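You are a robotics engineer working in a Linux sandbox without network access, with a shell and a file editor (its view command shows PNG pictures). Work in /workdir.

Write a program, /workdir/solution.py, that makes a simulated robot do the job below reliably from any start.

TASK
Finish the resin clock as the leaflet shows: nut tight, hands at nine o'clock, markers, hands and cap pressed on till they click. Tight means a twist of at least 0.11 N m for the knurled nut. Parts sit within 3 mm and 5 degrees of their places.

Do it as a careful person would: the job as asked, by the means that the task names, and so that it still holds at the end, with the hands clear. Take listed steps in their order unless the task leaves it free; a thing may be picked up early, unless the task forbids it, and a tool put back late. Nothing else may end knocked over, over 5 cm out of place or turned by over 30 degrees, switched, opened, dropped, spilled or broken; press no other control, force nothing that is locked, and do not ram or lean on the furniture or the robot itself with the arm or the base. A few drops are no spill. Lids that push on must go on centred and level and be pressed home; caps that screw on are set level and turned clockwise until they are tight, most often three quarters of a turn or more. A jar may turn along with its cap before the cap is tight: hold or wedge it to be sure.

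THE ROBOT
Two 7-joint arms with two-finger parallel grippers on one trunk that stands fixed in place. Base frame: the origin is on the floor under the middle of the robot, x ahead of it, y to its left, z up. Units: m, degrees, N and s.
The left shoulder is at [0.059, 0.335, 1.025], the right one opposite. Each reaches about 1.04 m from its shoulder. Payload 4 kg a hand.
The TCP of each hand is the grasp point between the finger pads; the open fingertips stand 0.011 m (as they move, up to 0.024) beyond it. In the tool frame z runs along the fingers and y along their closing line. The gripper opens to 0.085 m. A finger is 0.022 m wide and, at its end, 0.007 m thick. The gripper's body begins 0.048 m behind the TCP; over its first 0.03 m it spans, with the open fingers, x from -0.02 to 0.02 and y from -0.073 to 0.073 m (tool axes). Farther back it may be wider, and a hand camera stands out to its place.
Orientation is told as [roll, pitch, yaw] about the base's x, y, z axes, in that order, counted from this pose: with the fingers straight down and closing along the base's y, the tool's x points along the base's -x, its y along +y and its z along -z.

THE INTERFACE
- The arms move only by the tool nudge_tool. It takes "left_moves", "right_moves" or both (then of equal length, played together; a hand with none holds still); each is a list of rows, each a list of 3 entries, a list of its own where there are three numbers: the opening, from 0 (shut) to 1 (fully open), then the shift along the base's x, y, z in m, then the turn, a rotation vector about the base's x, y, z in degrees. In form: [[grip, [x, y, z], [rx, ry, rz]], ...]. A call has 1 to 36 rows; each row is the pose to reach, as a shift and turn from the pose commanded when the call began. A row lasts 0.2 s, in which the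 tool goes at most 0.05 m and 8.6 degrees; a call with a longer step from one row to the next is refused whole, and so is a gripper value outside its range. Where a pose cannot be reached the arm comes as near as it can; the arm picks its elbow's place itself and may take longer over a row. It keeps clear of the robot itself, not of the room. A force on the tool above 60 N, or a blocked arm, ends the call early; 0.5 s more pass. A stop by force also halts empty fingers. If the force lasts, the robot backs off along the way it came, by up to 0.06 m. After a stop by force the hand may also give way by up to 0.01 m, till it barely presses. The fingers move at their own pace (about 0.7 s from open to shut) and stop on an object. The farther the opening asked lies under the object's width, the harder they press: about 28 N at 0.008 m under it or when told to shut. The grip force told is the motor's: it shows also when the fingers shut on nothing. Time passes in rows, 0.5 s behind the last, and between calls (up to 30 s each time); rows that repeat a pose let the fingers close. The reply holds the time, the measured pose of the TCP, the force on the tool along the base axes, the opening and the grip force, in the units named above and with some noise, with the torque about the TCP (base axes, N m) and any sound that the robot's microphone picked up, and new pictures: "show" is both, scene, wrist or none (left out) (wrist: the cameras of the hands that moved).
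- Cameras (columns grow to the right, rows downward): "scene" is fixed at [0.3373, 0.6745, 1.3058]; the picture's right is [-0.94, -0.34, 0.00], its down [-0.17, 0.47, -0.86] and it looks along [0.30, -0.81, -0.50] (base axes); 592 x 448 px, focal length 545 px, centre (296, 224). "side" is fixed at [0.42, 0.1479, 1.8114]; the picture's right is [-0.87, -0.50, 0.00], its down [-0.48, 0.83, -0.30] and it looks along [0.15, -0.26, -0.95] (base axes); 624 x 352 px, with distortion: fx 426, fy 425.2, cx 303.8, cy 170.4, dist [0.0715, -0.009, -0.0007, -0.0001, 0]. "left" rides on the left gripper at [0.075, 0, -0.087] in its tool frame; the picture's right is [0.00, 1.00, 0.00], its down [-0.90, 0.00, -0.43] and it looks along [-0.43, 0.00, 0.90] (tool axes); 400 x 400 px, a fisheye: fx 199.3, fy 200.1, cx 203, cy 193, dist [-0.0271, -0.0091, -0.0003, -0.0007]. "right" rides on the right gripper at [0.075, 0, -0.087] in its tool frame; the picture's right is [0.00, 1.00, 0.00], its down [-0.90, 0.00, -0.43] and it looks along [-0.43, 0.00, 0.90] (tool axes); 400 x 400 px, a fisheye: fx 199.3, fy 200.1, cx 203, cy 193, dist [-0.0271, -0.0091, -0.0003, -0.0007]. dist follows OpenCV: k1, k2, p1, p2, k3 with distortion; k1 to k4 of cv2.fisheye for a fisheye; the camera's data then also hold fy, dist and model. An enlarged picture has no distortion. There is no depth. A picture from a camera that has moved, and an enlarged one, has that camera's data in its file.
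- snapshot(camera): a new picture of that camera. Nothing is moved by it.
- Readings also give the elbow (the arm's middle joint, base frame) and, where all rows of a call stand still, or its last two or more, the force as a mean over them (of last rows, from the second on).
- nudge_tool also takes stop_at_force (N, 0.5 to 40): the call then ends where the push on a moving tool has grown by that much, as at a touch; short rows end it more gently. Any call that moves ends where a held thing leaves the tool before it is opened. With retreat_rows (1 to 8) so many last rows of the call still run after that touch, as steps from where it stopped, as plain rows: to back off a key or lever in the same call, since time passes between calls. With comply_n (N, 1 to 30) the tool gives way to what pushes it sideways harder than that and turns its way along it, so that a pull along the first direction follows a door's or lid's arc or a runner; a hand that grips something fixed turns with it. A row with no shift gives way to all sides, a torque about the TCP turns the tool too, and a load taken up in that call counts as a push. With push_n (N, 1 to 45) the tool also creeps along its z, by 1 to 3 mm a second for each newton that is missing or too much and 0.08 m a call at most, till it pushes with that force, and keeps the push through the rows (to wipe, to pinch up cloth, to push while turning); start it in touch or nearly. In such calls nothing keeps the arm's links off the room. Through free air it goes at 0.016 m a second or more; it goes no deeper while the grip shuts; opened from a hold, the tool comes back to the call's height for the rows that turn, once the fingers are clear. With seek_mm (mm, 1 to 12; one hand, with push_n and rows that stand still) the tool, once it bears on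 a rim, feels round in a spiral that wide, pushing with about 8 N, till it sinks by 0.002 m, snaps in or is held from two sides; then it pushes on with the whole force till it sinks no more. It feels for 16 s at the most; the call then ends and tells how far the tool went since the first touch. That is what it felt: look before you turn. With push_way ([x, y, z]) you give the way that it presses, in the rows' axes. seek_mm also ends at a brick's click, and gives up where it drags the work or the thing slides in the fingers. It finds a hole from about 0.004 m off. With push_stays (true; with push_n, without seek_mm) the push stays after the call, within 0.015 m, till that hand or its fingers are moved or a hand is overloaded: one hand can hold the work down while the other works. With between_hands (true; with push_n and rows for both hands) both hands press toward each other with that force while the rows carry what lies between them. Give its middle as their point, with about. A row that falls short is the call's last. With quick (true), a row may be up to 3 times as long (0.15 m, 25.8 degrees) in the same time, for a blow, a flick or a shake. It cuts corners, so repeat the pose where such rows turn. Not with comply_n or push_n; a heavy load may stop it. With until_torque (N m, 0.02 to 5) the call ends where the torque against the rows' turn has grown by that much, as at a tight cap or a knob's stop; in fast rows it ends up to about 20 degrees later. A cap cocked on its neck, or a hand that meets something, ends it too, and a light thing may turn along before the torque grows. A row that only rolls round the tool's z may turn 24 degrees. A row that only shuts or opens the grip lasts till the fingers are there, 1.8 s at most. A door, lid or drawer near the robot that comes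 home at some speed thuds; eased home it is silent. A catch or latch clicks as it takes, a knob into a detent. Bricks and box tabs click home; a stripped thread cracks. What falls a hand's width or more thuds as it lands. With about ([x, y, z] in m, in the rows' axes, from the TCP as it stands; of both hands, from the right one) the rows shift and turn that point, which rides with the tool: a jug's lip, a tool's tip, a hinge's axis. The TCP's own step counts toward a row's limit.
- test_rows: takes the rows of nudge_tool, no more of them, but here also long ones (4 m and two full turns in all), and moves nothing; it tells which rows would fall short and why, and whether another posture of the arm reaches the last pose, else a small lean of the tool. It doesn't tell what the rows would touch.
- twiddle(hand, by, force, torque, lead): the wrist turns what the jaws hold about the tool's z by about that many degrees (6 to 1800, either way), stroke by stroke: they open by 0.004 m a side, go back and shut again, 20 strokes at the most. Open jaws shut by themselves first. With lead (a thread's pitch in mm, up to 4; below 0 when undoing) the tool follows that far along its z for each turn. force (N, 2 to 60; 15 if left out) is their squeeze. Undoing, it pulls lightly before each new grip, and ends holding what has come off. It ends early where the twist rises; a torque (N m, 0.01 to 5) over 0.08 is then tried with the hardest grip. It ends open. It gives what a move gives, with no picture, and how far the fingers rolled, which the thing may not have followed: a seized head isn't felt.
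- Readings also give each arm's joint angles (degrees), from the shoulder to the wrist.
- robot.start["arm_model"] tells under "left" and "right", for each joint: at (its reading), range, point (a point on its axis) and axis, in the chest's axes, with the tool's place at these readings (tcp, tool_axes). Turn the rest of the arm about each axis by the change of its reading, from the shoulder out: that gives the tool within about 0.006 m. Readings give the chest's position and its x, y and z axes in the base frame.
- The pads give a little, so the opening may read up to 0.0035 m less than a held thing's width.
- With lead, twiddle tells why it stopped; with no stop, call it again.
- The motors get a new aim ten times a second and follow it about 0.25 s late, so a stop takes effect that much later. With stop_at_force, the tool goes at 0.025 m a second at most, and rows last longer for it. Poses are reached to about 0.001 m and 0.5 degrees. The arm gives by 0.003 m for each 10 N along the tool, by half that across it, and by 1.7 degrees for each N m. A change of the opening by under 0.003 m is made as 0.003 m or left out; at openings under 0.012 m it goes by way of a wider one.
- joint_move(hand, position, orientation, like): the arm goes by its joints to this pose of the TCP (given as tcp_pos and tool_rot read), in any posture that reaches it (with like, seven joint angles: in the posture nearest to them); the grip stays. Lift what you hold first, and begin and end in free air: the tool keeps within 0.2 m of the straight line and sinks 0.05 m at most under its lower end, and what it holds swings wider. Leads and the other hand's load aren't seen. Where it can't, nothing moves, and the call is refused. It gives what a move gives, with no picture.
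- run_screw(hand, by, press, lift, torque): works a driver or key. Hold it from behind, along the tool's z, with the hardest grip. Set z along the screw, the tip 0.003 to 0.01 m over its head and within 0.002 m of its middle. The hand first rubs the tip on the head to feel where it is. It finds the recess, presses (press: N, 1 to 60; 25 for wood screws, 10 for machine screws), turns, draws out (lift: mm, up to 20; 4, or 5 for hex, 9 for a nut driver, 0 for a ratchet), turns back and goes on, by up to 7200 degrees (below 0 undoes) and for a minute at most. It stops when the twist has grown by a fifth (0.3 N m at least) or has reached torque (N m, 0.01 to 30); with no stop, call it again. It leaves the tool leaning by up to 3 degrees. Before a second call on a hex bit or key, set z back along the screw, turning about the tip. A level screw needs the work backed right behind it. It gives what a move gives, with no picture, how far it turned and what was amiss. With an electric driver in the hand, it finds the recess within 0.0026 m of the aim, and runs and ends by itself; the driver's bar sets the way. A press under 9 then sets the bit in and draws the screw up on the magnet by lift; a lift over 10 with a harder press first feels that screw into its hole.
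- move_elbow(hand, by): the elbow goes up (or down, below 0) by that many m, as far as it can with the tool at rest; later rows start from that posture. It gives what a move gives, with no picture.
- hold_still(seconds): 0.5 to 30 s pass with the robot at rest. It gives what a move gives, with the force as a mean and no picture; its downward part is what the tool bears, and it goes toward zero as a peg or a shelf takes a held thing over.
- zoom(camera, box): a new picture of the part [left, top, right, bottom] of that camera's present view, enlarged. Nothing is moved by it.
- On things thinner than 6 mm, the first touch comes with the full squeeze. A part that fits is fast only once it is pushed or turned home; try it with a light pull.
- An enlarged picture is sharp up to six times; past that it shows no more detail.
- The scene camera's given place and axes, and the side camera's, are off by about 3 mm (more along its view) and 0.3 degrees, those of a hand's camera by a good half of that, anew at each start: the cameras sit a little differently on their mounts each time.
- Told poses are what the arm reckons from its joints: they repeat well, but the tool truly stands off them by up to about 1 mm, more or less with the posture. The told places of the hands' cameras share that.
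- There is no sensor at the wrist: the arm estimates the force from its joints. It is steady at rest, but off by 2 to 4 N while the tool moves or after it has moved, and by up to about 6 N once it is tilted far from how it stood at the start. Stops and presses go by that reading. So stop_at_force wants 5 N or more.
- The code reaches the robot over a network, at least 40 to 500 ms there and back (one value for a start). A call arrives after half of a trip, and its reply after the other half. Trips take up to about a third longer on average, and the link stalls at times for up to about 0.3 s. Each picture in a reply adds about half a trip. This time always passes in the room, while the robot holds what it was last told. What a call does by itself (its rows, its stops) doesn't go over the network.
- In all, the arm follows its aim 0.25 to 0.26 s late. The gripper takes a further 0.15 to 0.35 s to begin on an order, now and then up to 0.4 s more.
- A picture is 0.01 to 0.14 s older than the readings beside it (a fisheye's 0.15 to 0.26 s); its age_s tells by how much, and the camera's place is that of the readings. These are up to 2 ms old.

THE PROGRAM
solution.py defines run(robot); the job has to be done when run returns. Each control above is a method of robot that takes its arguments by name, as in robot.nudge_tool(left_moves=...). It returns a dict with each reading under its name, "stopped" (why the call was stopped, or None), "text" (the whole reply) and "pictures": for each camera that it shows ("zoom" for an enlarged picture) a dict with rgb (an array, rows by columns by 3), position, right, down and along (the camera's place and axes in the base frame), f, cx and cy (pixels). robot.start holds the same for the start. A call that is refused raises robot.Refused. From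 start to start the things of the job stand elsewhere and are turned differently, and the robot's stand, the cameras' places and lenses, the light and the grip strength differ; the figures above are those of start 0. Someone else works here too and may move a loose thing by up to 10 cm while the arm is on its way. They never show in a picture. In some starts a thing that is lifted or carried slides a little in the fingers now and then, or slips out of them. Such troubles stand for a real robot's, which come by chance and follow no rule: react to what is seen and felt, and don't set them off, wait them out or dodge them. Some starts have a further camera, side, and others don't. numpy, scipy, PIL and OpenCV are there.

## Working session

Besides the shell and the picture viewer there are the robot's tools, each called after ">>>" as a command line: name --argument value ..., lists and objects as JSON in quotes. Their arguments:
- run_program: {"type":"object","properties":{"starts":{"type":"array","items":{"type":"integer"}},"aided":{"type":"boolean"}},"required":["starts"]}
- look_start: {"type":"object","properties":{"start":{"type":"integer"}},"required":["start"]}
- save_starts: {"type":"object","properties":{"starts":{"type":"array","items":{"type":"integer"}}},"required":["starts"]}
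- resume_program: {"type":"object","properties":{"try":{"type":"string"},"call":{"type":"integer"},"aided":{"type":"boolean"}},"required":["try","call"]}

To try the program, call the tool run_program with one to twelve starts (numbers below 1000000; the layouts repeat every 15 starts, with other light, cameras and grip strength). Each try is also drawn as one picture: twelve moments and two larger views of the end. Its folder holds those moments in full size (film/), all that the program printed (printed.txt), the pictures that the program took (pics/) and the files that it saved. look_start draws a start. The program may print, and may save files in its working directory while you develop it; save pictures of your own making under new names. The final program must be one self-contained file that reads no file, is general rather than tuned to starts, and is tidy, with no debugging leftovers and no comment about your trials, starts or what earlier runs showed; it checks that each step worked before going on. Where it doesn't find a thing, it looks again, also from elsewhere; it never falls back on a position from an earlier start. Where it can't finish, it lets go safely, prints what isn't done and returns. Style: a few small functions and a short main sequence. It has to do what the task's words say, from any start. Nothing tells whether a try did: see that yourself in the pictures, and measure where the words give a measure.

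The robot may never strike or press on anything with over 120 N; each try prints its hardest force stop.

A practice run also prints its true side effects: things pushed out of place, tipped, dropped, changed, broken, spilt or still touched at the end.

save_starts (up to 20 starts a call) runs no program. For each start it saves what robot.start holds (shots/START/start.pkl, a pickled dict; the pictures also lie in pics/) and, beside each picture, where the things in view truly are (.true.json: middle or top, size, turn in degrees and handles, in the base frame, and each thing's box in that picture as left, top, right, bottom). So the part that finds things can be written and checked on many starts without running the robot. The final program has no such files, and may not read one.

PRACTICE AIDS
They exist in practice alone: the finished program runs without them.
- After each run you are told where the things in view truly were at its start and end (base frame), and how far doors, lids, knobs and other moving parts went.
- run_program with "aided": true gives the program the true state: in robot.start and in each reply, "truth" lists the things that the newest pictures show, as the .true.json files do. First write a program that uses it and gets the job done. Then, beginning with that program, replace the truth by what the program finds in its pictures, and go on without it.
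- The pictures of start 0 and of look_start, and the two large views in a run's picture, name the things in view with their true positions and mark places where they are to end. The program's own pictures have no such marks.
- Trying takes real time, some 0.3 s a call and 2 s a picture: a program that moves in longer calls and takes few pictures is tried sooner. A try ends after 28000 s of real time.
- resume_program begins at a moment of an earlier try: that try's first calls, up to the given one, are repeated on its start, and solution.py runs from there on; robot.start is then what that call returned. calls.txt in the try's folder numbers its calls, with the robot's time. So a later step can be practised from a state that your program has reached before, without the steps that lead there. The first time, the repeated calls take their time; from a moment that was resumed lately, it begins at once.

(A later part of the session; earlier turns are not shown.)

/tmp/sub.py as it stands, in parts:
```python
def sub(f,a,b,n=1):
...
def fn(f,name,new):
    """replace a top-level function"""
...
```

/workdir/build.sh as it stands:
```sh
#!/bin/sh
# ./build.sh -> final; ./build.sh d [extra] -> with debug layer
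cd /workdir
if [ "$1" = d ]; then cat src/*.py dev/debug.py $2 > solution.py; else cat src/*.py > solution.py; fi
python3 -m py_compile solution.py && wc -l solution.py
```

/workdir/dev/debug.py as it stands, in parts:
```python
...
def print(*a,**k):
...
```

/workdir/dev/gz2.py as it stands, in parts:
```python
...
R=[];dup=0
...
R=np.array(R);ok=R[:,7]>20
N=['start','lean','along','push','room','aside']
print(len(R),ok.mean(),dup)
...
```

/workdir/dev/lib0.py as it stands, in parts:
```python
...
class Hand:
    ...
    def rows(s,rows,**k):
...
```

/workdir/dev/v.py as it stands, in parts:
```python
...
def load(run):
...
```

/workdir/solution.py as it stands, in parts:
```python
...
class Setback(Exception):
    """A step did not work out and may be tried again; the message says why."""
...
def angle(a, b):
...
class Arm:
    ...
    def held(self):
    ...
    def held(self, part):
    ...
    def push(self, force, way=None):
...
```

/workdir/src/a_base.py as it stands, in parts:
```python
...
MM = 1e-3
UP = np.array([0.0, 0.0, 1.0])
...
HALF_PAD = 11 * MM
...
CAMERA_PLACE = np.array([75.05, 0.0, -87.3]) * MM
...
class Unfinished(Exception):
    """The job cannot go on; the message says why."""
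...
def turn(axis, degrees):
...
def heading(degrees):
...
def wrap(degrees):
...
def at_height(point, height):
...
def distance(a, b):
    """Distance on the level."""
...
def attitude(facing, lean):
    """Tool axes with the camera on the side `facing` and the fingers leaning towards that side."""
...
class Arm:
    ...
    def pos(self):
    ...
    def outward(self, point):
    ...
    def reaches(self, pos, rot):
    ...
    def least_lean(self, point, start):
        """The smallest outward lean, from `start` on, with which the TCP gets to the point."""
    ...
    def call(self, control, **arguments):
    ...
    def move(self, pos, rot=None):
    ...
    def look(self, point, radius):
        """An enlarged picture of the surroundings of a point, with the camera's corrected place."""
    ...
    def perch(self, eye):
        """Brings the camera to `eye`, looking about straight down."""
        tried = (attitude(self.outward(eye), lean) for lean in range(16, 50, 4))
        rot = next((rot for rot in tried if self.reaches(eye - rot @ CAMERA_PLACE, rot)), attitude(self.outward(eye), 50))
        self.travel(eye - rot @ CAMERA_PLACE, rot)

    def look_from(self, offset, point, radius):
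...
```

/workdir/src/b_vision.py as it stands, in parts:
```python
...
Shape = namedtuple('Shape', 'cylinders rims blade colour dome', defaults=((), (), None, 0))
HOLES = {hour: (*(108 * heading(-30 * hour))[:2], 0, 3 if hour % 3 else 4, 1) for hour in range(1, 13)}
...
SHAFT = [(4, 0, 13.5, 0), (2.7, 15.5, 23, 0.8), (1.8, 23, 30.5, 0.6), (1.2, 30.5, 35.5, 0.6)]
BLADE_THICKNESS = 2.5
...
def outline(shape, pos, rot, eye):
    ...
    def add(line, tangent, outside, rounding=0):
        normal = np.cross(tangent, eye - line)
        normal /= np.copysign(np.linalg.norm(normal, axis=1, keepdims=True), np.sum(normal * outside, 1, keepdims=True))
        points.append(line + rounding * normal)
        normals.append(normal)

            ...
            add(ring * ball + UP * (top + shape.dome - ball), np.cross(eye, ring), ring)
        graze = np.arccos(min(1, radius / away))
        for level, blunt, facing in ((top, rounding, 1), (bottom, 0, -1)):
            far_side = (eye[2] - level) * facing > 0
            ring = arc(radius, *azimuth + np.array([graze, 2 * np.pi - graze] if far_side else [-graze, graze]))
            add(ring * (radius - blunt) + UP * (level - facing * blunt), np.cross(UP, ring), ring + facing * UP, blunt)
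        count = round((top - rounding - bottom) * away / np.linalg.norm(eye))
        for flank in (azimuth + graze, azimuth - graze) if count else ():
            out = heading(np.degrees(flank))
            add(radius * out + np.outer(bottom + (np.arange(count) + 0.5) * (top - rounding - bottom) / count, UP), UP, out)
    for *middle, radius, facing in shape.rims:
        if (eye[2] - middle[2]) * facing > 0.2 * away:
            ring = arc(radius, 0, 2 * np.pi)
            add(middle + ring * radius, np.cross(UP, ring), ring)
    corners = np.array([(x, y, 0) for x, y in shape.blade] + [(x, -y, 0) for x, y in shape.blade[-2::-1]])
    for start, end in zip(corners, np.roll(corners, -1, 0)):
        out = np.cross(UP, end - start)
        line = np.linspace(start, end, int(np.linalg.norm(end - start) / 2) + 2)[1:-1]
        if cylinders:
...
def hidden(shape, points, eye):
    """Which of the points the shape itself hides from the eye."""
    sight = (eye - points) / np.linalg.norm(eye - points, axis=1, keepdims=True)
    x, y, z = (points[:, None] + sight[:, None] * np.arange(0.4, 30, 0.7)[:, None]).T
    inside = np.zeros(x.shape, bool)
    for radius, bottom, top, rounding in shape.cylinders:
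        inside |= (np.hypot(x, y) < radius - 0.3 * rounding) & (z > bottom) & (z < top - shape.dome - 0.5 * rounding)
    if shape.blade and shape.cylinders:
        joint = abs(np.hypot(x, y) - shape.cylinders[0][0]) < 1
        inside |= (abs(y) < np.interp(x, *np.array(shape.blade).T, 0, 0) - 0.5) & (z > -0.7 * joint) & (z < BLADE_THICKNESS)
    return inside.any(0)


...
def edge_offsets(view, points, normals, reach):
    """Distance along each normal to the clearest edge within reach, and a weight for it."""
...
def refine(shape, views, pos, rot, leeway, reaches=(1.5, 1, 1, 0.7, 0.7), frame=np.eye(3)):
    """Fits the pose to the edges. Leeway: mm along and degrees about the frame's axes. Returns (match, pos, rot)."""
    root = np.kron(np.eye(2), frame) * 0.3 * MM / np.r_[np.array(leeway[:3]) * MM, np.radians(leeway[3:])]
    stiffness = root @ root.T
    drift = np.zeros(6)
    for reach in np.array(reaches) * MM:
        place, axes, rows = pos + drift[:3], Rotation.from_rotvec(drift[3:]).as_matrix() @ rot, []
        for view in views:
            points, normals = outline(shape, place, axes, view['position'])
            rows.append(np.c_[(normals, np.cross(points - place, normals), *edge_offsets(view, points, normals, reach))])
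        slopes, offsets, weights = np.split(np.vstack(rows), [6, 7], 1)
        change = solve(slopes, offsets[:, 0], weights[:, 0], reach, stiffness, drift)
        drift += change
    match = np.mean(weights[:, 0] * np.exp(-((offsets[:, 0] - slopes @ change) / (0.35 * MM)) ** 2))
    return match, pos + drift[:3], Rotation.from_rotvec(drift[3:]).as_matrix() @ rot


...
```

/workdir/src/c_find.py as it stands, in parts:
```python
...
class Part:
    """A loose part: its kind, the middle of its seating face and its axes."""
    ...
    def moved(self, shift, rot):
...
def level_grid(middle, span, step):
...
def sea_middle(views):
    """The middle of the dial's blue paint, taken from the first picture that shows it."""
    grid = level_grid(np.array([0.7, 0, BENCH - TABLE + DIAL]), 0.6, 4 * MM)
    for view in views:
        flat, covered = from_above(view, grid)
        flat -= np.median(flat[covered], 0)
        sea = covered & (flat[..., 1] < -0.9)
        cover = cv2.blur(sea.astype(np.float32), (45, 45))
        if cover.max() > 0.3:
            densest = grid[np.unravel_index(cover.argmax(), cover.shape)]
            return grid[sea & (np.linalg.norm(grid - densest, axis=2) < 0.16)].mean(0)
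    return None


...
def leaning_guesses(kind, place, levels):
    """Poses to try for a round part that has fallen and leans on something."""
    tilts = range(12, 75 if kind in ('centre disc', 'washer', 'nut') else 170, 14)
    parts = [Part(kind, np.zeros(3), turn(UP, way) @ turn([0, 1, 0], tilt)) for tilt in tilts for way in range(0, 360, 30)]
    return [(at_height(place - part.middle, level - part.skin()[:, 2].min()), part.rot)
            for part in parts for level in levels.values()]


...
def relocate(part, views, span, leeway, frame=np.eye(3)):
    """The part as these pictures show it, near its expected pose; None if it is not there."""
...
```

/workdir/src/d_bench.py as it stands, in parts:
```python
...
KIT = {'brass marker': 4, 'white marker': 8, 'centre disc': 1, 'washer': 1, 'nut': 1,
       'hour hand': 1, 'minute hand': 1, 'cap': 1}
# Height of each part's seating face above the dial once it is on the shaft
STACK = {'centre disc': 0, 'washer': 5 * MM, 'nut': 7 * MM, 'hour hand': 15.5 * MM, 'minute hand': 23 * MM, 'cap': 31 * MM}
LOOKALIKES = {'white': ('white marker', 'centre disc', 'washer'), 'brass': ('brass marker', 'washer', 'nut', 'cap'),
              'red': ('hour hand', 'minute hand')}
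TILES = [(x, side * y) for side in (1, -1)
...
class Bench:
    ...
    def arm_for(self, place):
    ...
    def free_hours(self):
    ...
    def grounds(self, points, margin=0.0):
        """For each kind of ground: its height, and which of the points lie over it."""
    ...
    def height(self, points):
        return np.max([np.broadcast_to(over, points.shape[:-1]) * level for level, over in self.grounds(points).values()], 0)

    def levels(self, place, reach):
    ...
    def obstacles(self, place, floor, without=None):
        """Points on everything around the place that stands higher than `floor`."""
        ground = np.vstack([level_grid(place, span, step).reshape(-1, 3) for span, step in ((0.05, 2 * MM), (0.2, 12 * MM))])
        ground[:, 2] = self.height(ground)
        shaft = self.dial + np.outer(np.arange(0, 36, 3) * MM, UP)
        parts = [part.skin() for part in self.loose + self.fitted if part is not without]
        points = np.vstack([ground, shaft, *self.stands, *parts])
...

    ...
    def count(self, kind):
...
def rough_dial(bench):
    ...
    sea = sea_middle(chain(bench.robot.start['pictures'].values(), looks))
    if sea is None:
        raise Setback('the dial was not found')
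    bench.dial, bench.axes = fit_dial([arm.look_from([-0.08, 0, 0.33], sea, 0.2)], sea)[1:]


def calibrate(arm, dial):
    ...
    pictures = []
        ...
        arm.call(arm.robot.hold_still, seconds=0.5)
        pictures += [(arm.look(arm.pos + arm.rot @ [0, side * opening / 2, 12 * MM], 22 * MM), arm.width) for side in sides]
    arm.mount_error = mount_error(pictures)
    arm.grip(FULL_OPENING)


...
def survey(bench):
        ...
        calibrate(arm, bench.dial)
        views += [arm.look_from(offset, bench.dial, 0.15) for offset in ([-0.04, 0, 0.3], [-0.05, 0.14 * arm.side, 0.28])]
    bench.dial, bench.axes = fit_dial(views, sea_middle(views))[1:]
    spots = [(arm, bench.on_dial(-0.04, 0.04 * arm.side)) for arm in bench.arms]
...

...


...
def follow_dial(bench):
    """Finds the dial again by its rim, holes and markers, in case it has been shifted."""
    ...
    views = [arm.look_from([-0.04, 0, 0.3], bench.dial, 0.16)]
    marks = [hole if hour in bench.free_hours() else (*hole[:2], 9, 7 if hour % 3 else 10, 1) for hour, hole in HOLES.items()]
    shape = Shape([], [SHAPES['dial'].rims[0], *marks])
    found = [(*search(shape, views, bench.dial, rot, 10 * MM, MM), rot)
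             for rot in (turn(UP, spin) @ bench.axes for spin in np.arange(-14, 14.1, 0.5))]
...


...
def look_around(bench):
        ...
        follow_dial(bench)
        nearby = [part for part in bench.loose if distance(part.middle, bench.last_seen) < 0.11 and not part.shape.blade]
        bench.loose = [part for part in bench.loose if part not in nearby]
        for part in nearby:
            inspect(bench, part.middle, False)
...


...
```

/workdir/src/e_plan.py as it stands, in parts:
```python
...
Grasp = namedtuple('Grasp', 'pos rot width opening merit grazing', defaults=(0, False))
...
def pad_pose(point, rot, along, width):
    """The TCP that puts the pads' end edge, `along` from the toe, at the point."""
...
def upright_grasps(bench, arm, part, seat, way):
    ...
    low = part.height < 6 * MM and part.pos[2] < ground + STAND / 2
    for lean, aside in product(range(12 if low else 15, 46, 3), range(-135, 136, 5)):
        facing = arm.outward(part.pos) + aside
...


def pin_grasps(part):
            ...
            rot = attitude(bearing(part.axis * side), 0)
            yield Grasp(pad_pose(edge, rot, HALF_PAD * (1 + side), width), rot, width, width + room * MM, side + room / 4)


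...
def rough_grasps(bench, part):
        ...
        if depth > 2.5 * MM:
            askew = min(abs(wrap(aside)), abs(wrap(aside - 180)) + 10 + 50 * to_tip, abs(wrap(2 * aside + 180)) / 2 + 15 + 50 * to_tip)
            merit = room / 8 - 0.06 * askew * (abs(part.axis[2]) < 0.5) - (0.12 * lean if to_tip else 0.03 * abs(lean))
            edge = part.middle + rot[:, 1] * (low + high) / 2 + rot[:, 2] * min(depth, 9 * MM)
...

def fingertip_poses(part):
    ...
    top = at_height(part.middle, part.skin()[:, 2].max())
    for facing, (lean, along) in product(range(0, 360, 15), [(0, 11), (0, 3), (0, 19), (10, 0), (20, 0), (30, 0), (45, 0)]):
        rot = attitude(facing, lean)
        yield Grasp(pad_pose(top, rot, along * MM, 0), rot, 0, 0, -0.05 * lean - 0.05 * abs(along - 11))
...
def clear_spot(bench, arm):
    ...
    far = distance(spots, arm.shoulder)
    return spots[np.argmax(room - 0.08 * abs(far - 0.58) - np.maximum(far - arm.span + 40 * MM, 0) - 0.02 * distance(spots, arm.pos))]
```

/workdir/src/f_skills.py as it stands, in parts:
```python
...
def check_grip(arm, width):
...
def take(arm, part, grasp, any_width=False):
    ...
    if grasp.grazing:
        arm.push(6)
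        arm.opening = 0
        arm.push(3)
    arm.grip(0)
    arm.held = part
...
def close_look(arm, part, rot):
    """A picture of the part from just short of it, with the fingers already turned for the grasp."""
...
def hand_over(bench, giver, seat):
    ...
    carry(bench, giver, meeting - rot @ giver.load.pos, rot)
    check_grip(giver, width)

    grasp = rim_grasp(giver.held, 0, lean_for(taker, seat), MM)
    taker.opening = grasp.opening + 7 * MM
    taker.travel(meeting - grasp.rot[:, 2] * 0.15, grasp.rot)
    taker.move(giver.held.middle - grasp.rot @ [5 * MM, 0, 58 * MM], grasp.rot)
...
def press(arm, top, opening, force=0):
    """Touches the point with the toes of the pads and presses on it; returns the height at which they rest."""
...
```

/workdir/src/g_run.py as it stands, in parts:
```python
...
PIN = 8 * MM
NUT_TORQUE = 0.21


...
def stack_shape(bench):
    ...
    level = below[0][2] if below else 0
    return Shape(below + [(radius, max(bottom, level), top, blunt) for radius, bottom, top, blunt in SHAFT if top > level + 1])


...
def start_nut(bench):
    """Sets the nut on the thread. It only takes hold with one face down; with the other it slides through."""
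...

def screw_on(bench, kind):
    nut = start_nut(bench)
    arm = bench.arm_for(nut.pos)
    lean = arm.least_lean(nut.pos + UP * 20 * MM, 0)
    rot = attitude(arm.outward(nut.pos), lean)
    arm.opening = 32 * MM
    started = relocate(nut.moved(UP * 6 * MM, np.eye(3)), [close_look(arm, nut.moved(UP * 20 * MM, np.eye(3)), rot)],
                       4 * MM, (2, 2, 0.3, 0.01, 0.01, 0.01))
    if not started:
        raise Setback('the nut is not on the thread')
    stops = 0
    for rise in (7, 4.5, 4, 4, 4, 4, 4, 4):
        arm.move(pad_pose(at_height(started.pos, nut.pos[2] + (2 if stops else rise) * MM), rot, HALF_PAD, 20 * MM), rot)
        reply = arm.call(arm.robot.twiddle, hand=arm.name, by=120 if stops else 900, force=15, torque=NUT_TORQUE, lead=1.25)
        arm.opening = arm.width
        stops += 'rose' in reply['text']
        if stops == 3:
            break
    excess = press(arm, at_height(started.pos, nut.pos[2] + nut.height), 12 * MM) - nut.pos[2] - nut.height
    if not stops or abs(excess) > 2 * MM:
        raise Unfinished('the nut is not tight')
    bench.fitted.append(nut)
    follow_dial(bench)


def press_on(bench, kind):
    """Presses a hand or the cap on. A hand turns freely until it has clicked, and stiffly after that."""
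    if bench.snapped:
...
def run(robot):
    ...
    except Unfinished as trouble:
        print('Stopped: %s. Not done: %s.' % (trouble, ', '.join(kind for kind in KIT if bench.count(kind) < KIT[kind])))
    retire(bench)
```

>>> run_program --starts '[75,80,78,63,13,28]' --aided true

```text
start 75: the program ran to its end; ended at 1381 s after 935 calls; force stops 0; side effects: none; picture: runs/044_start75/film.png
truly, at the start (base frame, m): centre disc middle [0.785, 0.08, 0.762], turned -90.0 degrees; brass washer middle [0.785, 0.15, 0.761], turned -90.0 degrees; brass marker middle [0.626, -0.579, 0.75], turned 168.0 degrees; brass marker middle [0.599, -0.509, 0.762], turned -171.0 degrees; brass marker middle [0.527, -0.411, 0.75], turned 78.0 degrees; brass marker middle [0.603, -0.321, 0.762], turned 97.0 degrees; white marker middle [0.695, 0.075, 0.765], turned -90.0 degrees; white marker middle [0.695, 0.125, 0.765], turned -90.0 degrees; white marker middle [0.741, 0.158, 0.759], turned 72.0 degrees; white marker middle [0.664, 0.213, 0.759], turned 54.0 degrees; white marker middle [0.557, 0.07, 0.759], turned 84.0 degrees; white marker middle [0.555, 0.103, 0.759], turned -16.0 degrees; white marker middle [0.606, 0.18, 0.759], turned 42.0 degrees; white marker middle [0.59, 0.243, 0.759], turned 70.0 degrees; knurled nut middle [0.769, 0.28, 0.75], turned -3.0 degrees; hour hand middle [0.705, -0.374, 0.763], turned 90.0 degrees
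truly, at the end (base frame, m): centre disc middle [0.786, 0.079, 0.762], turned -90.0 degrees; brass washer middle [0.725, -0.071, 0.775], turned -56.0 degrees; brass marker middle [0.626, -0.579, 0.75], turned 168.0 degrees; brass marker middle [0.6, -0.509, 0.762], turned -171.0 degrees; brass marker middle [0.527, -0.411, 0.75], turned 78.0 degrees; brass marker middle [0.604, -0.321, 0.762], turned 97.0 degrees; white marker middle [0.696, 0.074, 0.765], turned -90.0 degrees; white marker middle [0.696, 0.124, 0.765], turned -90.0 degrees; white marker middle [0.742, 0.158, 0.759], turned 72.0 degrees; white marker middle [0.665, 0.212, 0.759], turned 54.0 degrees; white marker middle [0.558, 0.07, 0.759], turned 84.0 degrees; white marker middle [0.556, 0.102, 0.759], turned -16.0 degrees; white marker middle [0.607, 0.179, 0.759], turned 42.0 degrees; white marker middle [0.591, 0.243, 0.759], turned 70.0 degrees; knurled nut middle [0.769, 0.28, 0.75], turned -3.0 degrees; hour hand middle [0.706, -0.375, 0.763], turned 90.0 degrees

start 80: the program ran to its end; ended at 1515 s after 1041 calls; force stops 0; side effects: none; picture: runs/044_start80/film.png
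truly, at the start (base frame, m): centre disc middle [0.785, 0.13, 0.762], turned -90.0 degrees; brass washer middle [0.785, 0.2, 0.761], turned -90.0 degrees; brass marker middle [0.563, -0.498, 0.75], turned -176.0 degrees; brass marker middle [0.653, -0.383, 0.762], turned -170.0 degrees; brass marker middle [0.604, -0.277, 0.762], turned 83.0 degrees; brass marker middle [0.531, -0.239, 0.75], turned -135.0 degrees; white marker middle [0.695, 0.125, 0.765], turned -90.0 degrees; white marker middle [0.695, 0.175, 0.765], turned -90.0 degrees; white marker middle [0.749, 0.242, 0.759], turned 2.0 degrees; white marker middle [0.759, 0.305, 0.759], turned 101.0 degrees; white marker middle [0.572, 0.128, 0.759], turned -66.0 degrees; white marker middle [0.592, 0.194, 0.759], turned -117.0 degrees; white marker middle [0.66, 0.24, 0.759], turned 0.0 degrees; white marker middle [0.61, 0.345, 0.749], turned -24.0 degrees; knurled nut middle [0.751, 0.39, 0.744], turned 20.0 degrees; hour hand middle [0.705, -0.324, 0.763], turned 90.0 degrees
truly, at the end (base frame, m): centre disc middle [0.786, 0.13, 0.762], turned -90.0 degrees; brass washer middle [0.731, -0.011, 0.775], turned -64.0 degrees; brass marker middle [0.563, -0.498, 0.75], turned -176.0 degrees; brass marker middle [0.654, -0.383, 0.762], turned -170.0 degrees; brass marker middle [0.605, -0.277, 0.762], turned 83.0 degrees; brass marker middle [0.531, -0.239, 0.75], turned -135.0 degrees; white marker middle [0.696, 0.125, 0.765], turned -90.0 degrees; white marker middle [0.696, 0.175, 0.765], turned -90.0 degrees; white marker middle [0.75, 0.239, 0.759], turned -83.0 degrees; white marker middle [0.763, 0.305, 0.759], turned 17.0 degrees; white marker middle [0.576, 0.129, 0.759], turned 18.0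 degrees; white marker middle [0.596, 0.192, 0.759], turned -33.0 degrees; white marker middle [0.661, 0.237, 0.759], turned -84.0 degrees; white marker middle [0.61, 0.345, 0.749], turned -24.0 degrees; knurled nut middle [0.751, 0.39, 0.744], turned 20.0 degrees; hour hand middle [0.706, -0.324, 0.763], turned 90.0 degrees

start 78: the program ran to its end; ended at 1477 s after 1020 calls; force stops 0; side effects: none; picture: runs/044_start78/film.png
truly, at the start (base frame, m): centre disc middle [0.785, 0.23, 0.762], turned -90.0 degrees; brass washer middle [0.785, 0.3, 0.761], turned -90.0 degrees; brass marker middle [0.655, -0.402, 0.75], turned -29.0 degrees; brass marker middle [0.589, -0.351, 0.762], turned -151.0 degrees; brass marker middle [0.601, -0.237, 0.762], turned 92.0 degrees; brass marker middle [0.574, -0.148, 0.762], turned -21.0 degrees; white marker middle [0.695, 0.225, 0.765], turned -90.0 degrees; white marker middle [0.695, 0.275, 0.765], turned -90.0 degrees; white marker middle [0.737, 0.294, 0.759], turned -168.0 degrees; white marker middle [0.654, 0.431, 0.747], turned 46.0 degrees; white marker middle [0.536, 0.235, 0.749], turned 99.0 degrees; white marker middle [0.591, 0.258, 0.759], turned -52.0 degrees; white marker middle [0.564, 0.302, 0.759], turned -54.0 degrees; white marker middle [0.606, 0.398, 0.759], turned -102.0 degrees; knurled nut middle [0.789, 0.443, 0.744], turned 14.0 degrees; hour hand middle [0.705, -0.224, 0.763], turned 90.0 degrees
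truly, at the end (base frame, m): centre disc middle [0.786, 0.23, 0.762], turned -90.0 degrees; brass washer middle [0.731, 0.09, 0.775], turned -123.0 degrees; brass marker middle [0.655, -0.402, 0.75], turned -29.0 degrees; brass marker middle [0.59, -0.351, 0.762], turned -151.0 degrees; brass marker middle [0.602, -0.237, 0.762], turned 92.0 degrees; brass marker middle [0.575, -0.148, 0.762], turned -21.0 degrees; white marker middle [0.696, 0.225, 0.765], turned -90.0 degrees; white marker middle [0.696, 0.275, 0.765], turned -90.0 degrees; white marker middle [0.739, 0.291, 0.759], turned -84.0 degrees; white marker middle [0.654, 0.431, 0.747], turned 46.0 degrees; white marker middle [0.536, 0.235, 0.749], turned 99.0 degrees; white marker middle [0.595, 0.26, 0.759], turned 30.0 degrees; white marker middle [0.568, 0.303, 0.759], turned 28.0 degrees; white marker middle [0.61, 0.397, 0.759], turned -20.0 degrees; knurled nut middle [0.789, 0.443, 0.744], turned 14.0 degrees; hour hand middle [0.706, -0.224, 0.763], turned 90.0 degrees

start 63: the program ran to its end; ended at 1465 s after 951 calls; force stops 0; side effects: none; picture: runs/044_start63/film.png
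truly, at the start (base frame, m): centre disc middle [0.785, 0.23, 0.762], turned -90.0 degrees; brass washer middle [0.785, 0.3, 0.761], turned -90.0 degrees; brass marker middle [0.655, -0.402, 0.75], turned -29.0 degrees; brass marker middle [0.589, -0.351, 0.762], turned -151.0 degrees; brass marker middle [0.601, -0.237, 0.762], turned 92.0 degrees; brass marker middle [0.574, -0.148, 0.762], turned -21.0 degrees; white marker middle [0.695, 0.225, 0.765], turned -90.0 degrees; white marker middle [0.695, 0.275, 0.765], turned -90.0 degrees; white marker middle [0.737, 0.294, 0.759], turned -168.0 degrees; white marker middle [0.654, 0.431, 0.747], turned 46.0 degrees; white marker middle [0.536, 0.235, 0.749], turned 99.0 degrees; white marker middle [0.591, 0.258, 0.759], turned -52.0 degrees; white marker middle [0.564, 0.302, 0.759], turned -54.0 degrees; white marker middle [0.606, 0.398, 0.759], turned -102.0 degrees; knurled nut middle [0.789, 0.443, 0.744], turned 14.0 degrees; hour hand middle [0.705, -0.224, 0.763], turned 90.0 degrees
truly, at the end (base frame, m): centre disc middle [0.786, 0.23, 0.762], turned -90.0 degrees; brass washer middle [0.729, 0.091, 0.775], turned -25.0 degrees; brass marker middle [0.655, -0.402, 0.75], turned -29.0 degrees; brass marker middle [0.59, -0.351, 0.762], turned -151.0 degrees; brass marker middle [0.602, -0.237, 0.762], turned 92.0 degrees; brass marker middle [0.575, -0.148, 0.762], turned -21.0 degrees; white marker middle [0.696, 0.225, 0.765], turned -90.0 degrees; white marker middle [0.696, 0.275, 0.765], turned -90.0 degrees; white marker middle [0.739, 0.291, 0.759], turned -84.0 degrees; white marker middle [0.654, 0.431, 0.747], turned 46.0 degrees; white marker middle [0.536, 0.235, 0.749], turned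 99.0 degrees; white marker middle [0.594, 0.26, 0.759], turned 30.0 degrees; white marker middle [0.567, 0.303, 0.759], turned 28.0 degrees; white marker middle [0.61, 0.397, 0.759], turned -20.0 degrees; knurled nut middle [0.789, 0.443, 0.744], turned 14.0 degrees; hour hand middle [0.706, -0.224, 0.763], turned 90.0 degrees

start 13: the program ran to its end; ended at 1595 s after 1002 calls; force stops 0; side effects: none; picture: runs/044_start13/film.png
truly, at the start (base frame, m): 
truly, at the end (base frame, m): centre disc middle [0.786, 0.079, 0.762], turned -90.0 degrees; brass washer middle [0.734, -0.073, 0.775], turned 3.0 degrees; brass marker middle [0.58, -0.477, 0.762], turned -9.0 degrees; brass marker middle [0.526, -0.419, 0.75], turned -76.0 degrees; brass marker middle [0.661, -0.377, 0.762], turned -89.0 degrees; brass marker middle [0.559, -0.357, 0.762], turned 17.0 degrees; white marker middle [0.696, 0.074, 0.765], turned -90.0 degrees; white marker middle [0.734, 0.142, 0.759], turned -66.0 degrees; white marker middle [0.719, 0.171, 0.759], turned -15.0 degrees; white marker middle [0.672, 0.229, 0.759], turned 22.0 degrees; white marker middle [0.667, 0.035, 0.759], turned 54.0 degrees; white marker middle [0.665, 0.1, 0.759], turned 19.0 degrees; white marker middle [0.58, 0.169, 0.759], turned -20.0 degrees; white marker middle [0.584, 0.26, 0.759], turned -75.0 degrees; knurled nut middle [0.775, 0.245, 0.756], turned 133.0 degrees; hour hand middle [0.706, -0.375, 0.763], turned 90.0 degrees

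start 28: the program ran to its end; ended at 1704 s after 999 calls; force stops 0; side effects: bc face is still touched; picture: runs/044_start28/film.png
truly, at the start (base frame, m): 
truly, at the end (base frame, m): centre disc middle [0.786, 0.079, 0.762], turned -90.0 degrees; brass washer middle [0.731, -0.061, 0.775], turned -177.0 degrees; brass marker middle [0.58, -0.477, 0.762], turned -9.0 degrees; brass marker middle [0.526, -0.419, 0.75], turned -76.0 degrees; brass marker middle [0.661, -0.376, 0.762], turned -89.0 degrees; brass marker middle [0.559, -0.356, 0.762], turned 17.0 degrees; white marker middle [0.696, 0.074, 0.765], turned -90.0 degrees; white marker middle [0.734, 0.142, 0.759], turned -66.0 degrees; white marker middle [0.719, 0.171, 0.759], turned -15.0 degrees; white marker middle [0.672, 0.229, 0.759], turned 22.0 degrees; white marker middle [0.667, 0.035, 0.759], turned 54.0 degrees; white marker middle [0.665, 0.1, 0.759], turned 19.0 degrees; white marker middle [0.58, 0.169, 0.759], turned -20.0 degrees; white marker middle [0.584, 0.26, 0.759], turned -75.0 degrees; knurled nut middle [0.775, 0.245, 0.756], turned 133.0 degrees; hour hand middle [0.706, -0.375, 0.763], turned 90.0 degrees
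```

```bash
cd /workdir; sed -i "s/N=\['start','lean','along','push','room','aside'\]/N=['start','lean','stage','push','ask','aside']/; /^for l in np.unique/,\$d" dev/gz2.py; cat >> dev/gz2.py <<'E'
for s in np.unique(R[:,2]):
  for a in np.unique(R[:,4]):
    m=(R[:,2]==s)&(R[:,4]==a)
    print('stage',s,'ask',a,' '.join('l%g p%g:%d/%d'%(v,p,ok[m&(R[:,1]==v)&(R[:,3]==p)].sum(),(m&(R[:,1]==v)&(R[:,3]==p)).sum()) for v in np.unique(R[:,1]) for p in np.unique(R[:,3])))
E
python3 dev/gz2.py 044; grep -c TRYFAIL runs/044*/log.txt
```

```text
300 0.64 66
start 13:35/50 28:31/50 63:26/50 75:27/50 78:36/50 80:37/50
lean 15:90/144 30:102/156
stage 0:94/142 26.5:98/158
push 0:60/97 7:61/106 13:71/97
ask 0:62/89 20:71/97 22.5:59/114
aside -30:59/103 0:65/80 30:68/117
stage 0.0 ask 0.0 l15 p0:4/8 l15 p7:1/3 l15 p13:4/4 l30 p0:3/5 l30 p7:7/8 l30 p13:5/6
stage 0.0 ask 20.0 l15 p0:3/5 l15 p7:11/13 l15 p13:4/9 l30 p0:10/12 l30 p7:6/7 l30 p13:7/7
stage 0.0 ask 22.5 l15 p0:7/9 l15 p7:5/10 l15 p13:3/5 l30 p0:3/9 l30 p7:3/10 l30 p13:8/12
stage 26.5 ask 0.0 l15 p0:4/6 l15 p7:4/7 l15 p13:10/15 l30 p0:5/7 l30 p7:7/11 l30 p13:8/9
stage 26.5 ask 20.0 l15 p0:5/9 l15 p7:5/8 l15 p13:4/4 l30 p0:6/8 l30 p7:5/8 l30 p13:5/7
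stage 26.5 ask 22.5 l15 p0:6/11 l15 p7:5/9 l15 p13:5/9 l30 p0:4/8 l30 p7:2/12 l30 p13:8/10
runs/044_start13/log.txt:16
runs/044_start28/log.txt:8
runs/044_start63/log.txt:6
runs/044_start75/log.txt:15
runs/044_start78/log.txt:12
runs/044_start80/log.txt:9
```

```bash
cd /workdir; grep -h -B4 TRYFAIL runs/044_start75/log.txt | cut -c1-150 | head -40; grep -h TRYFAIL runs/044*/log.txt | awk '{print $3}' | sort | uniq -c;  grep -h TRYFAIL runs/044*/log.txt | cut -d' ' -f8- | sort | uniq -c
```

```text
195/300     ~ nudge_tool stopped in row 4 (left hand): the held thing left the tool; the commanded pose is now the measured one
198/303 TRY 30.0 26.5 7.0 22.5 30.0 23.9 0.0
202/307   relocate washer [729.9 -62.4 773.8]U m0.80 shift [-0.1 -0.4 -0.1] turn 0.0 truth: err[-0.1 -0.4 -0.2] tilt0
210/320 TRY 15.0 26.5 13.0 22.5 30.0 23.9 23.7
215/327 TRYFAIL 15.0 26.5 13.0 22.5 30.0 the washer has slid too far in the fingers
220/333   relocate washer [729.5 -60.6 773.7]U m0.84 shift [-0.5 -0.6 -0.1] turn 0.0 truth: err[-0.5 -0.6 -0.3] tilt0
228/345 TRY 30.0 26.5 13.0 0.0 -30.0 23.9 23.9
229/346     ~ nudge_tool stopped in row 3 (left hand): the held thing left the tool; the commanded pose is now the measured one
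229/346 TRYFAIL 30.0 26.5 13.0 0.0 -30.0 stopped in row 3 (left hand): the held thing left the tool; 
--
286/433     ~ nudge_tool stopped in row 1 (left hand): the held thing left the tool; the commanded pose is now the measured one
286/433 TRY 30.0 0.0 7.0 22.5 30.0 23.9 0.0
290/437   relocate washer [736.6 -62.3 773.8]U m0.82 shift [-0.4 -0.3 -0.1] turn 0.0 truth: err[-0.4 -0.3 -0.2] tilt0
298/450 TRY 15.0 26.5 13.0 22.5 30.0 23.9 23.9
303/458 TRYFAIL 15.0 26.5 13.0 22.5 30.0 the washer has slid too far in the fingers
--
335/509     ~ nudge_tool stopped in row 1 (left hand): the held thing left the tool; the commanded pose is now the measured one
337/511 TRY 30.0 0.0 13.0 22.5 -30.0 25.2 0.0
341/517   relocate washer [729.0 -59.4 773.6]U m0.73 shift [-0.0 -0.4 -0.2] turn 0.0 truth: err[-0.0 -0.4 -0.4] tilt0
349/529 TRY 15.0 26.5 13.0 0.0 30.0 23.7 23.7
354/537 TRYFAIL 15.0 26.5 13.0 0.0 30.0 the washer has slid too far in the fingers
--
453/683 TRY 30.0 26.5 0.0 20.0 0.0 23.7 23.7
459/692   gauge [-0.0  0.0 -6.3]
466/699   relocate washer [728.8 -59.7 773.7]U m0.83 shift [-1.2 -0.7 -0.1] turn 0.0 truth: err[-1.2 -0.7 -0.3] tilt0
473/710 TRY 30.0 0.0 13.0 22.5 0.0 23.7 23.7
478/717 TRYFAIL 30.0 0.0 13.0 22.5 0.0 the washer has slid too far in the fingers
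--
502/751 TRY 15.0 0.0 7.0 20.0 30.0 23.7 23.7
508/760   gauge [-0.0  0.0 -4.0]
515/770   relocate washer [728.5 -60.8 773.7]U m0.83 shift [-0.5  0.2 -0.2] turn 0.0 truth: err[-0.5  0.2 -0.3] tilt0
522/780 TRY 30.0 0.0 13.0 22.5 -30.0 23.7 23.7
527/788 TRYFAIL 30.0 0.0 13.0 22.5 -30.0 the washer has slid too far in the fingers
--
551/824 TRY 30.0 26.5 0.0 20.0 -30.0 23.7 23.7
557/833   gauge [-0.0  0.0 -6.2]
564/841   relocate washer [728.9 -60.1 773.7]U m0.83 shift [-1.1 -0.1 -0.1] turn 0.0 truth: err[-1.1 -0.1 -0.3] tilt0
571/852 TRY 30.0 0.0 13.0 20.0 0.0 23.7 23.7
576/859 TRYFAIL 30.0 0.0 13.0 20.0 0.0 the washer has slid too far in the fingers
--
     31 15.0
     35 30.0
      1 stopped in row 1 (left hand): the held thing left the tool; 
      1 stopped in row 2 (left hand): the held thing left the tool; 
      7 stopped in row 3 (left hand): the held thing left the tool; 
      1 stopped in row 4 (left hand): the held thing left the tool; 
      1 stopped in row 5 (left hand): the held thing left the tool; 
      1 stopped in row 9 (left hand): the held thing left the tool; 
     54 the washer has slid too far in the fingers
```

```bash
cd /workdir
python3 - <<'E'
exec(open('/workdir/dev/sub.py').read())
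sub('src/e_plan.py',"range(12 if low else 15, 46, 3)","range(24 if low else 15, 46, 3)")
sub('src/f_skills.py',"""        arm.push(6)
        arm.opening = 0
        arm.push(3)
""","""        arm.push(10)
        arm.opening = 0
        arm.push(10)
""")
sub('src/f_skills.py',"""    check_grip(giver, width)

    grasp""","""    check_grip(giver, width)
    if angle(giver.held.axis, axis) > 8:
        raise Setback('the %s arm cannot hold out the %s' % (giver.name, giver.load.kind))

    grasp""")
sub('src/c_find.py',"""            return grid[sea & (np.linalg.norm(grid - densest, axis=2) < 0.16)].mean(0)
    return None
""","""            return grid[sea & (np.linalg.norm(grid - densest, axis=2) < 0.16)].mean(0)
    raise Setback('the dial was not found')
""")
sub('src/d_bench.py',"""    if sea is None:
        raise Setback('the dial was not found')
""","")
E
cat dev/sub.py; ./build.sh; awk 'length>120{print FILENAME":"FNR": "length}' src/*.py; python3 -m pyflakes solution.py 2>&1 | head; python3 - <<'E'
import re,collections
s=open('/workdir/solution.py').read()
import ast
t=ast.parse(s)
names=collections.Counter(re.findall(r'[A-Za-z_]\w*',s))
for n in ast.walk(t):
    if isinstance(n,(ast.FunctionDef,ast.ClassDef)) and names[n.name]<2: print('unused',n.name)
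    if isinstance(n,ast.FunctionDef):
        src=ast.get_source_segment(s,n);c=collections.Counter(re.findall(r'[A-Za-z_]\w*',src))
        for a in n.args.args:
            if c[a.arg]<2: print('unused arg',n.name,a.arg)
        for x in ast.walk(n):
            if isinstance(x,ast.Name) and isinstance(x.ctx,ast.Store) and c[x.id]<2 and x.id!='_': print('unused var',n.name,x.id)
        if n.end_lineno-n.lineno>26: print('long',n.name,n.end_lineno-n.lineno)
for n in t.body:
    if isinstance(n,ast.Assign):
        for x in ast.walk(n.targets[0]):
            if isinstance(x,ast.Name) and names[x.id]<2: print('unused const',x.id)
E
```

```text
def sub(f,a,b,n=1):
    f='/workdir/'+f;s=open(f).read();assert s.count(a)>=1,(f,a);open(f,'w').write(s.replace(a,b) if n==0 else s.replace(a,b,n))
def fn(f,name,new):
    """replace a top-level function"""
    import re
    f='/workdir/'+f;s=open(f).read();m=re.search(r'^def %s\(.*?(?=^\S|\Z)'%name,s,re.S|re.M) ;assert m,name
    a=m.start();m2=re.search(r'\n\n\n|\Z',s[a:]);b=a+m2.start()
    open(f,'w').write(s[:a]+new.strip('\n')+(s[b:] if s[b:].strip() else '\n'))
1666 solution.py
src/a_base.py:269: 122
src/b_vision.py:60: 124
src/b_vision.py:88: 124
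src/b_vision.py:170: 121
src/c_find.py:168: 123
src/d_bench.py:7: 123
src/d_bench.py:69: 125
src/d_bench.py:78: 125
src/d_bench.py:120: 124
src/d_bench.py:142: 122
src/d_bench.py:174: 126
src/d_bench.py:248: 121
src/e_plan.py:95: 122
src/e_plan.py:118: 135
src/e_plan.py:128: 124
src/e_plan.py:160: 134
src/g_run.py:47: 127
src/g_run.py:116: 121
src/g_run.py:117: 124
src/g_run.py:222: 121
python3.13: No module named pyflakes
long outline 43
unused arg screw_on kind
unused run
```

```bash
cd /workdir; python3 - <<'E'
exec(open('/workdir/dev/sub.py').read())
sub('src/a_base.py',"""        tried = (attitude(self.outward(eye), lean) for lean in range(16, 50, 4))
        rot = next((rot for rot in tried if self.reaches(eye - rot @ CAMERA_PLACE, rot)), attitude(self.outward(eye), 50))
""","""        leans = [attitude(self.outward(eye), lean) for lean in (*range(16, 50, 4), 50)]
        rot = next((rot for rot in leans if self.reaches(eye - rot @ CAMERA_PLACE, rot)), leans[-1])
""")
sub('src/b_vision.py',"""            out = heading(np.degrees(flank))
            add(radius * out + np.outer(bottom + (np.arange(count) + 0.5) * (top - rounding - bottom) / count, UP), UP, out)
""","""            out, levels = heading(np.degrees(flank)), (np.arange(count) + 0.5) * (top - rounding - bottom) / count
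            add(radius * out + np.outer(bottom + levels, UP), UP, out)
""")
sub('src/b_vision.py',"""        inside |= (abs(y) < np.interp(x, *np.array(shape.blade).T, 0, 0) - 0.5) & (z > -0.7 * joint) & (z < BLADE_THICKNESS)
""","""        half_width = np.interp(x, *np.array(shape.blade).T, 0, 0)
        inside |= (abs(y) < half_width - 0.5) & (z > -0.7 * joint) & (z < BLADE_THICKNESS)
""")
sub('src/b_vision.py',"""            rows.append(np.c_[(normals, np.cross(points - place, normals), *edge_offsets(view, points, normals, reach))])
""","""            levers = np.cross(points - place, normals)
            rows.append(np.c_[(normals, levers, *edge_offsets(view, points, normals, reach))])
""")
sub('src/c_find.py',"""    parts = [Part(kind, np.zeros(3), turn(UP, way) @ turn([0, 1, 0], tilt)) for tilt in tilts for way in range(0, 360, 30)]
""","""    parts = [Part(kind, np.zeros(3), turn(UP, way) @ turn([0, 1, 0], tilt))
             for tilt, way in product(tilts, range(0, 360, 30))]
""")
sub('src/d_bench.py',"""STACK = {'centre disc': 0, 'washer': 5 * MM, 'nut': 7 * MM, 'hour hand': 15.5 * MM, 'minute hand': 23 * MM, 'cap': 31 * MM}
""","""STACK = {'centre disc': 0, 'washer': 5 * MM, 'nut': 7 * MM,
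         'hour hand': 15.5 * MM, 'minute hand': 23 * MM, 'cap': 31 * MM}
""")
sub('src/d_bench.py',"""        return np.max([np.broadcast_to(over, points.shape[:-1]) * level for level, over in self.grounds(points).values()], 0)
""","""        grounds = self.grounds(points).values()
        return np.max([np.broadcast_to(over, points.shape[:-1]) * level for level, over in grounds], 0)
""")
sub('src/d_bench.py',"""        ground = np.vstack([level_grid(place, span, step).reshape(-1, 3) for span, step in ((0.05, 2 * MM), (0.2, 12 * MM))])
""","""        grids = level_grid(place, 0.05, 2 * MM), level_grid(place, 0.2, 12 * MM)
        ground = np.vstack([grid.reshape(-1, 3) for grid in grids])
""")
sub('src/d_bench.py',"""        pictures += [(arm.look(arm.pos + arm.rot @ [0, side * opening / 2, 12 * MM], 22 * MM), arm.width) for side in sides]
""","""        pads = [arm.pos + arm.rot @ [0, side * opening / 2, 12 * MM] for side in sides]
        pictures += [(arm.look(pad, 22 * MM), arm.width) for pad in pads]
""")
sub('src/d_bench.py',"""        views += [arm.look_from(offset, bench.dial, 0.15) for offset in ([-0.04, 0, 0.3], [-0.05, 0.14 * arm.side, 0.28])]
""","""        offsets = [-0.04, 0, 0.3], [-0.05, 0.14 * arm.side, 0.28]
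        views += [arm.look_from(offset, bench.dial, 0.15) for offset in offsets]
""")
sub('src/d_bench.py',"""    marks = [hole if hour in bench.free_hours() else (*hole[:2], 9, 7 if hour % 3 else 10, 1) for hour, hole in HOLES.items()]
""","""    marks = [hole if hour in bench.free_hours() else (*hole[:2], 9, 7 if hour % 3 else 10, 1)
             for hour, hole in HOLES.items()]
""")
sub('src/d_bench.py',"""        nearby = [part for part in bench.loose if distance(part.middle, bench.last_seen) < 0.11 and not part.shape.blade]
""","""        nearby = [part for part in bench.loose
                  if distance(part.middle, bench.last_seen) < 0.11 and not part.shape.blade]
""")
sub('src/e_plan.py',"""            yield Grasp(pad_pose(edge, rot, HALF_PAD * (1 + side), width), rot, width, width + room * MM, side + room / 4)
""","""            pos = pad_pose(edge, rot, HALF_PAD * (1 + side), width)
            yield Grasp(pos, rot, width, width + room * MM, side + room / 4)
""")
sub('src/e_plan.py',"""            askew = min(abs(wrap(aside)), abs(wrap(aside - 180)) + 10 + 50 * to_tip, abs(wrap(2 * aside + 180)) / 2 + 15 + 50 * to_tip)
""","""            otherwise = min(abs(wrap(aside - 180)) + 10, abs(wrap(2 * aside + 180)) / 2 + 15)
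            askew = min(abs(wrap(aside)), otherwise + 50 * to_tip)
""")
sub('src/e_plan.py',"""    for facing, (lean, along) in product(range(0, 360, 15), [(0, 11), (0, 3), (0, 19), (10, 0), (20, 0), (30, 0), (45, 0)]):
""","""    contacts = (0, 11), (0, 3), (0, 19), (10, 0), (20, 0), (30, 0), (45, 0)
    for facing, (lean, along) in product(range(0, 360, 15), contacts):
""")
sub('src/e_plan.py',"""    return spots[np.argmax(room - 0.08 * abs(far - 0.58) - np.maximum(far - arm.span + 40 * MM, 0) - 0.02 * distance(spots, arm.pos))]
""","""    strain = 0.08 * abs(far - 0.58) + np.maximum(far - arm.span + 40 * MM, 0)
    return spots[np.argmax(room - strain - 0.02 * distance(spots, arm.pos))]
""")
sub('src/g_run.py',"""    return Shape(below + [(radius, max(bottom, level), top, blunt) for radius, bottom, top, blunt in SHAFT if top > level + 1])
""","""    above = [(radius, max(bottom, level), top, blunt) for radius, bottom, top, blunt in SHAFT if top > level + 1]
    return Shape(below + above)
""")
fn('src/g_run.py','screw_on','''
def screw_on(bench, kind):
    """Runs the nut down the thread until the twist has risen three times to the torque asked for."""
    nut = start_nut(bench)
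    arm = bench.arm_for(nut.pos)
    rot = attitude(arm.outward(nut.pos), arm.least_lean(nut.pos + UP * 20 * MM, 0))
    arm.opening = 32 * MM
    view = close_look(arm, nut.moved(UP * 20 * MM, np.eye(3)), rot)
    started = relocate(nut.moved(UP * 6 * MM, np.eye(3)), [view], 4 * MM, (2, 2, 0.3, 0.01, 0.01, 0.01))
    if not started:
        raise Setback('the %s is not on the thread' % kind)
    stops = 0
    for rise in (7, 4.5, 4, 4, 4, 4, 4, 4):
        hold = at_height(started.pos, nut.pos[2] + (2 if stops else rise) * MM)
        arm.move(pad_pose(hold, rot, HALF_PAD, 20 * MM), rot)
        reply = arm.call(arm.robot.twiddle, hand=arm.name, by=120 if stops else 900,
                         force=15, torque=NUT_TORQUE, lead=THREAD_PITCH)
        arm.opening = arm.width
        stops += 'rose' in reply['text']
        if stops == 3:
            break
    excess = press(arm, at_height(started.pos, nut.pos[2] + nut.height), 12 * MM) - nut.pos[2] - nut.height
    if not stops or abs(excess) > 2 * MM:
        raise Unfinished('the %s is not tight' % kind)
    bench.fitted.append(nut)
    follow_dial(bench)
''')
sub('src/g_run.py',"NUT_TORQUE = 0.21\n","NUT_TORQUE = 0.21           # N m, well over what counts as tight\nTHREAD_PITCH = 1.25         # mm\n")
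sub('src/g_run.py',"""        print('Stopped: %s. Not done: %s.' % (trouble, ', '.join(kind for kind in KIT if bench.count(kind) < KIT[kind])))
""","""        undone = [kind for kind in KIT if bench.count(kind) < KIT[kind]]
        print('Stopped: %s. Not done: %s.' % (trouble, ', '.join(undone)))
""")
sub('src/b_vision.py',"""        normal /= np.copysign(np.linalg.norm(normal, axis=1, keepdims=True), np.sum(normal * outside, 1, keepdims=True))
""","""        normal /= np.copysign(np.linalg.norm(normal, axis=1), np.sum(normal * outside, axis=1))[:, None]
""")
E
./build.sh;  awk 'length>120{print FILENAME":"FNR": "length}' src/*.py; sed -n 1,60p dev/off.py
```

```text
1685 solution.py
"""offline bench from a saved state"""
import sys,pickle,time;A=sys.argv[1:];sys.argv=['x']
exec(open('/workdir/dev/v.py').read().split("if __name__")[0])
D=open('/workdir/dev/debug.py').read();exec(D[D.index('def desc'):D.index('def keep')]);DBG=dict(n=0);exec(D[D.index('def restore'):D.index('def carry_on')])
np.set_printoptions(suppress=True,linewidth=200,precision=1,floatmode='fixed')
class Fake: start=pickle.load(open('/workdir/shots/0/start.pkl','rb'))
def gd(arm,part,g):
    if g is None: return 'None'
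    l=(part.middle-g.pos)@g.rot*1000
    return '%s facing %.0f lean %.0f along %.1f depth %.1f w %.1f open %.1f'%(arm.name,bearing(g.rot[:,0]),90-angle(g.rot[:,0],UP),l[0]+11,tip_length(g.width)*1000-l[2],g.width*1000,g.opening*1000)
```

```bash
cd /workdir; ./build.sh d
```

```text
1819 solution.py
```

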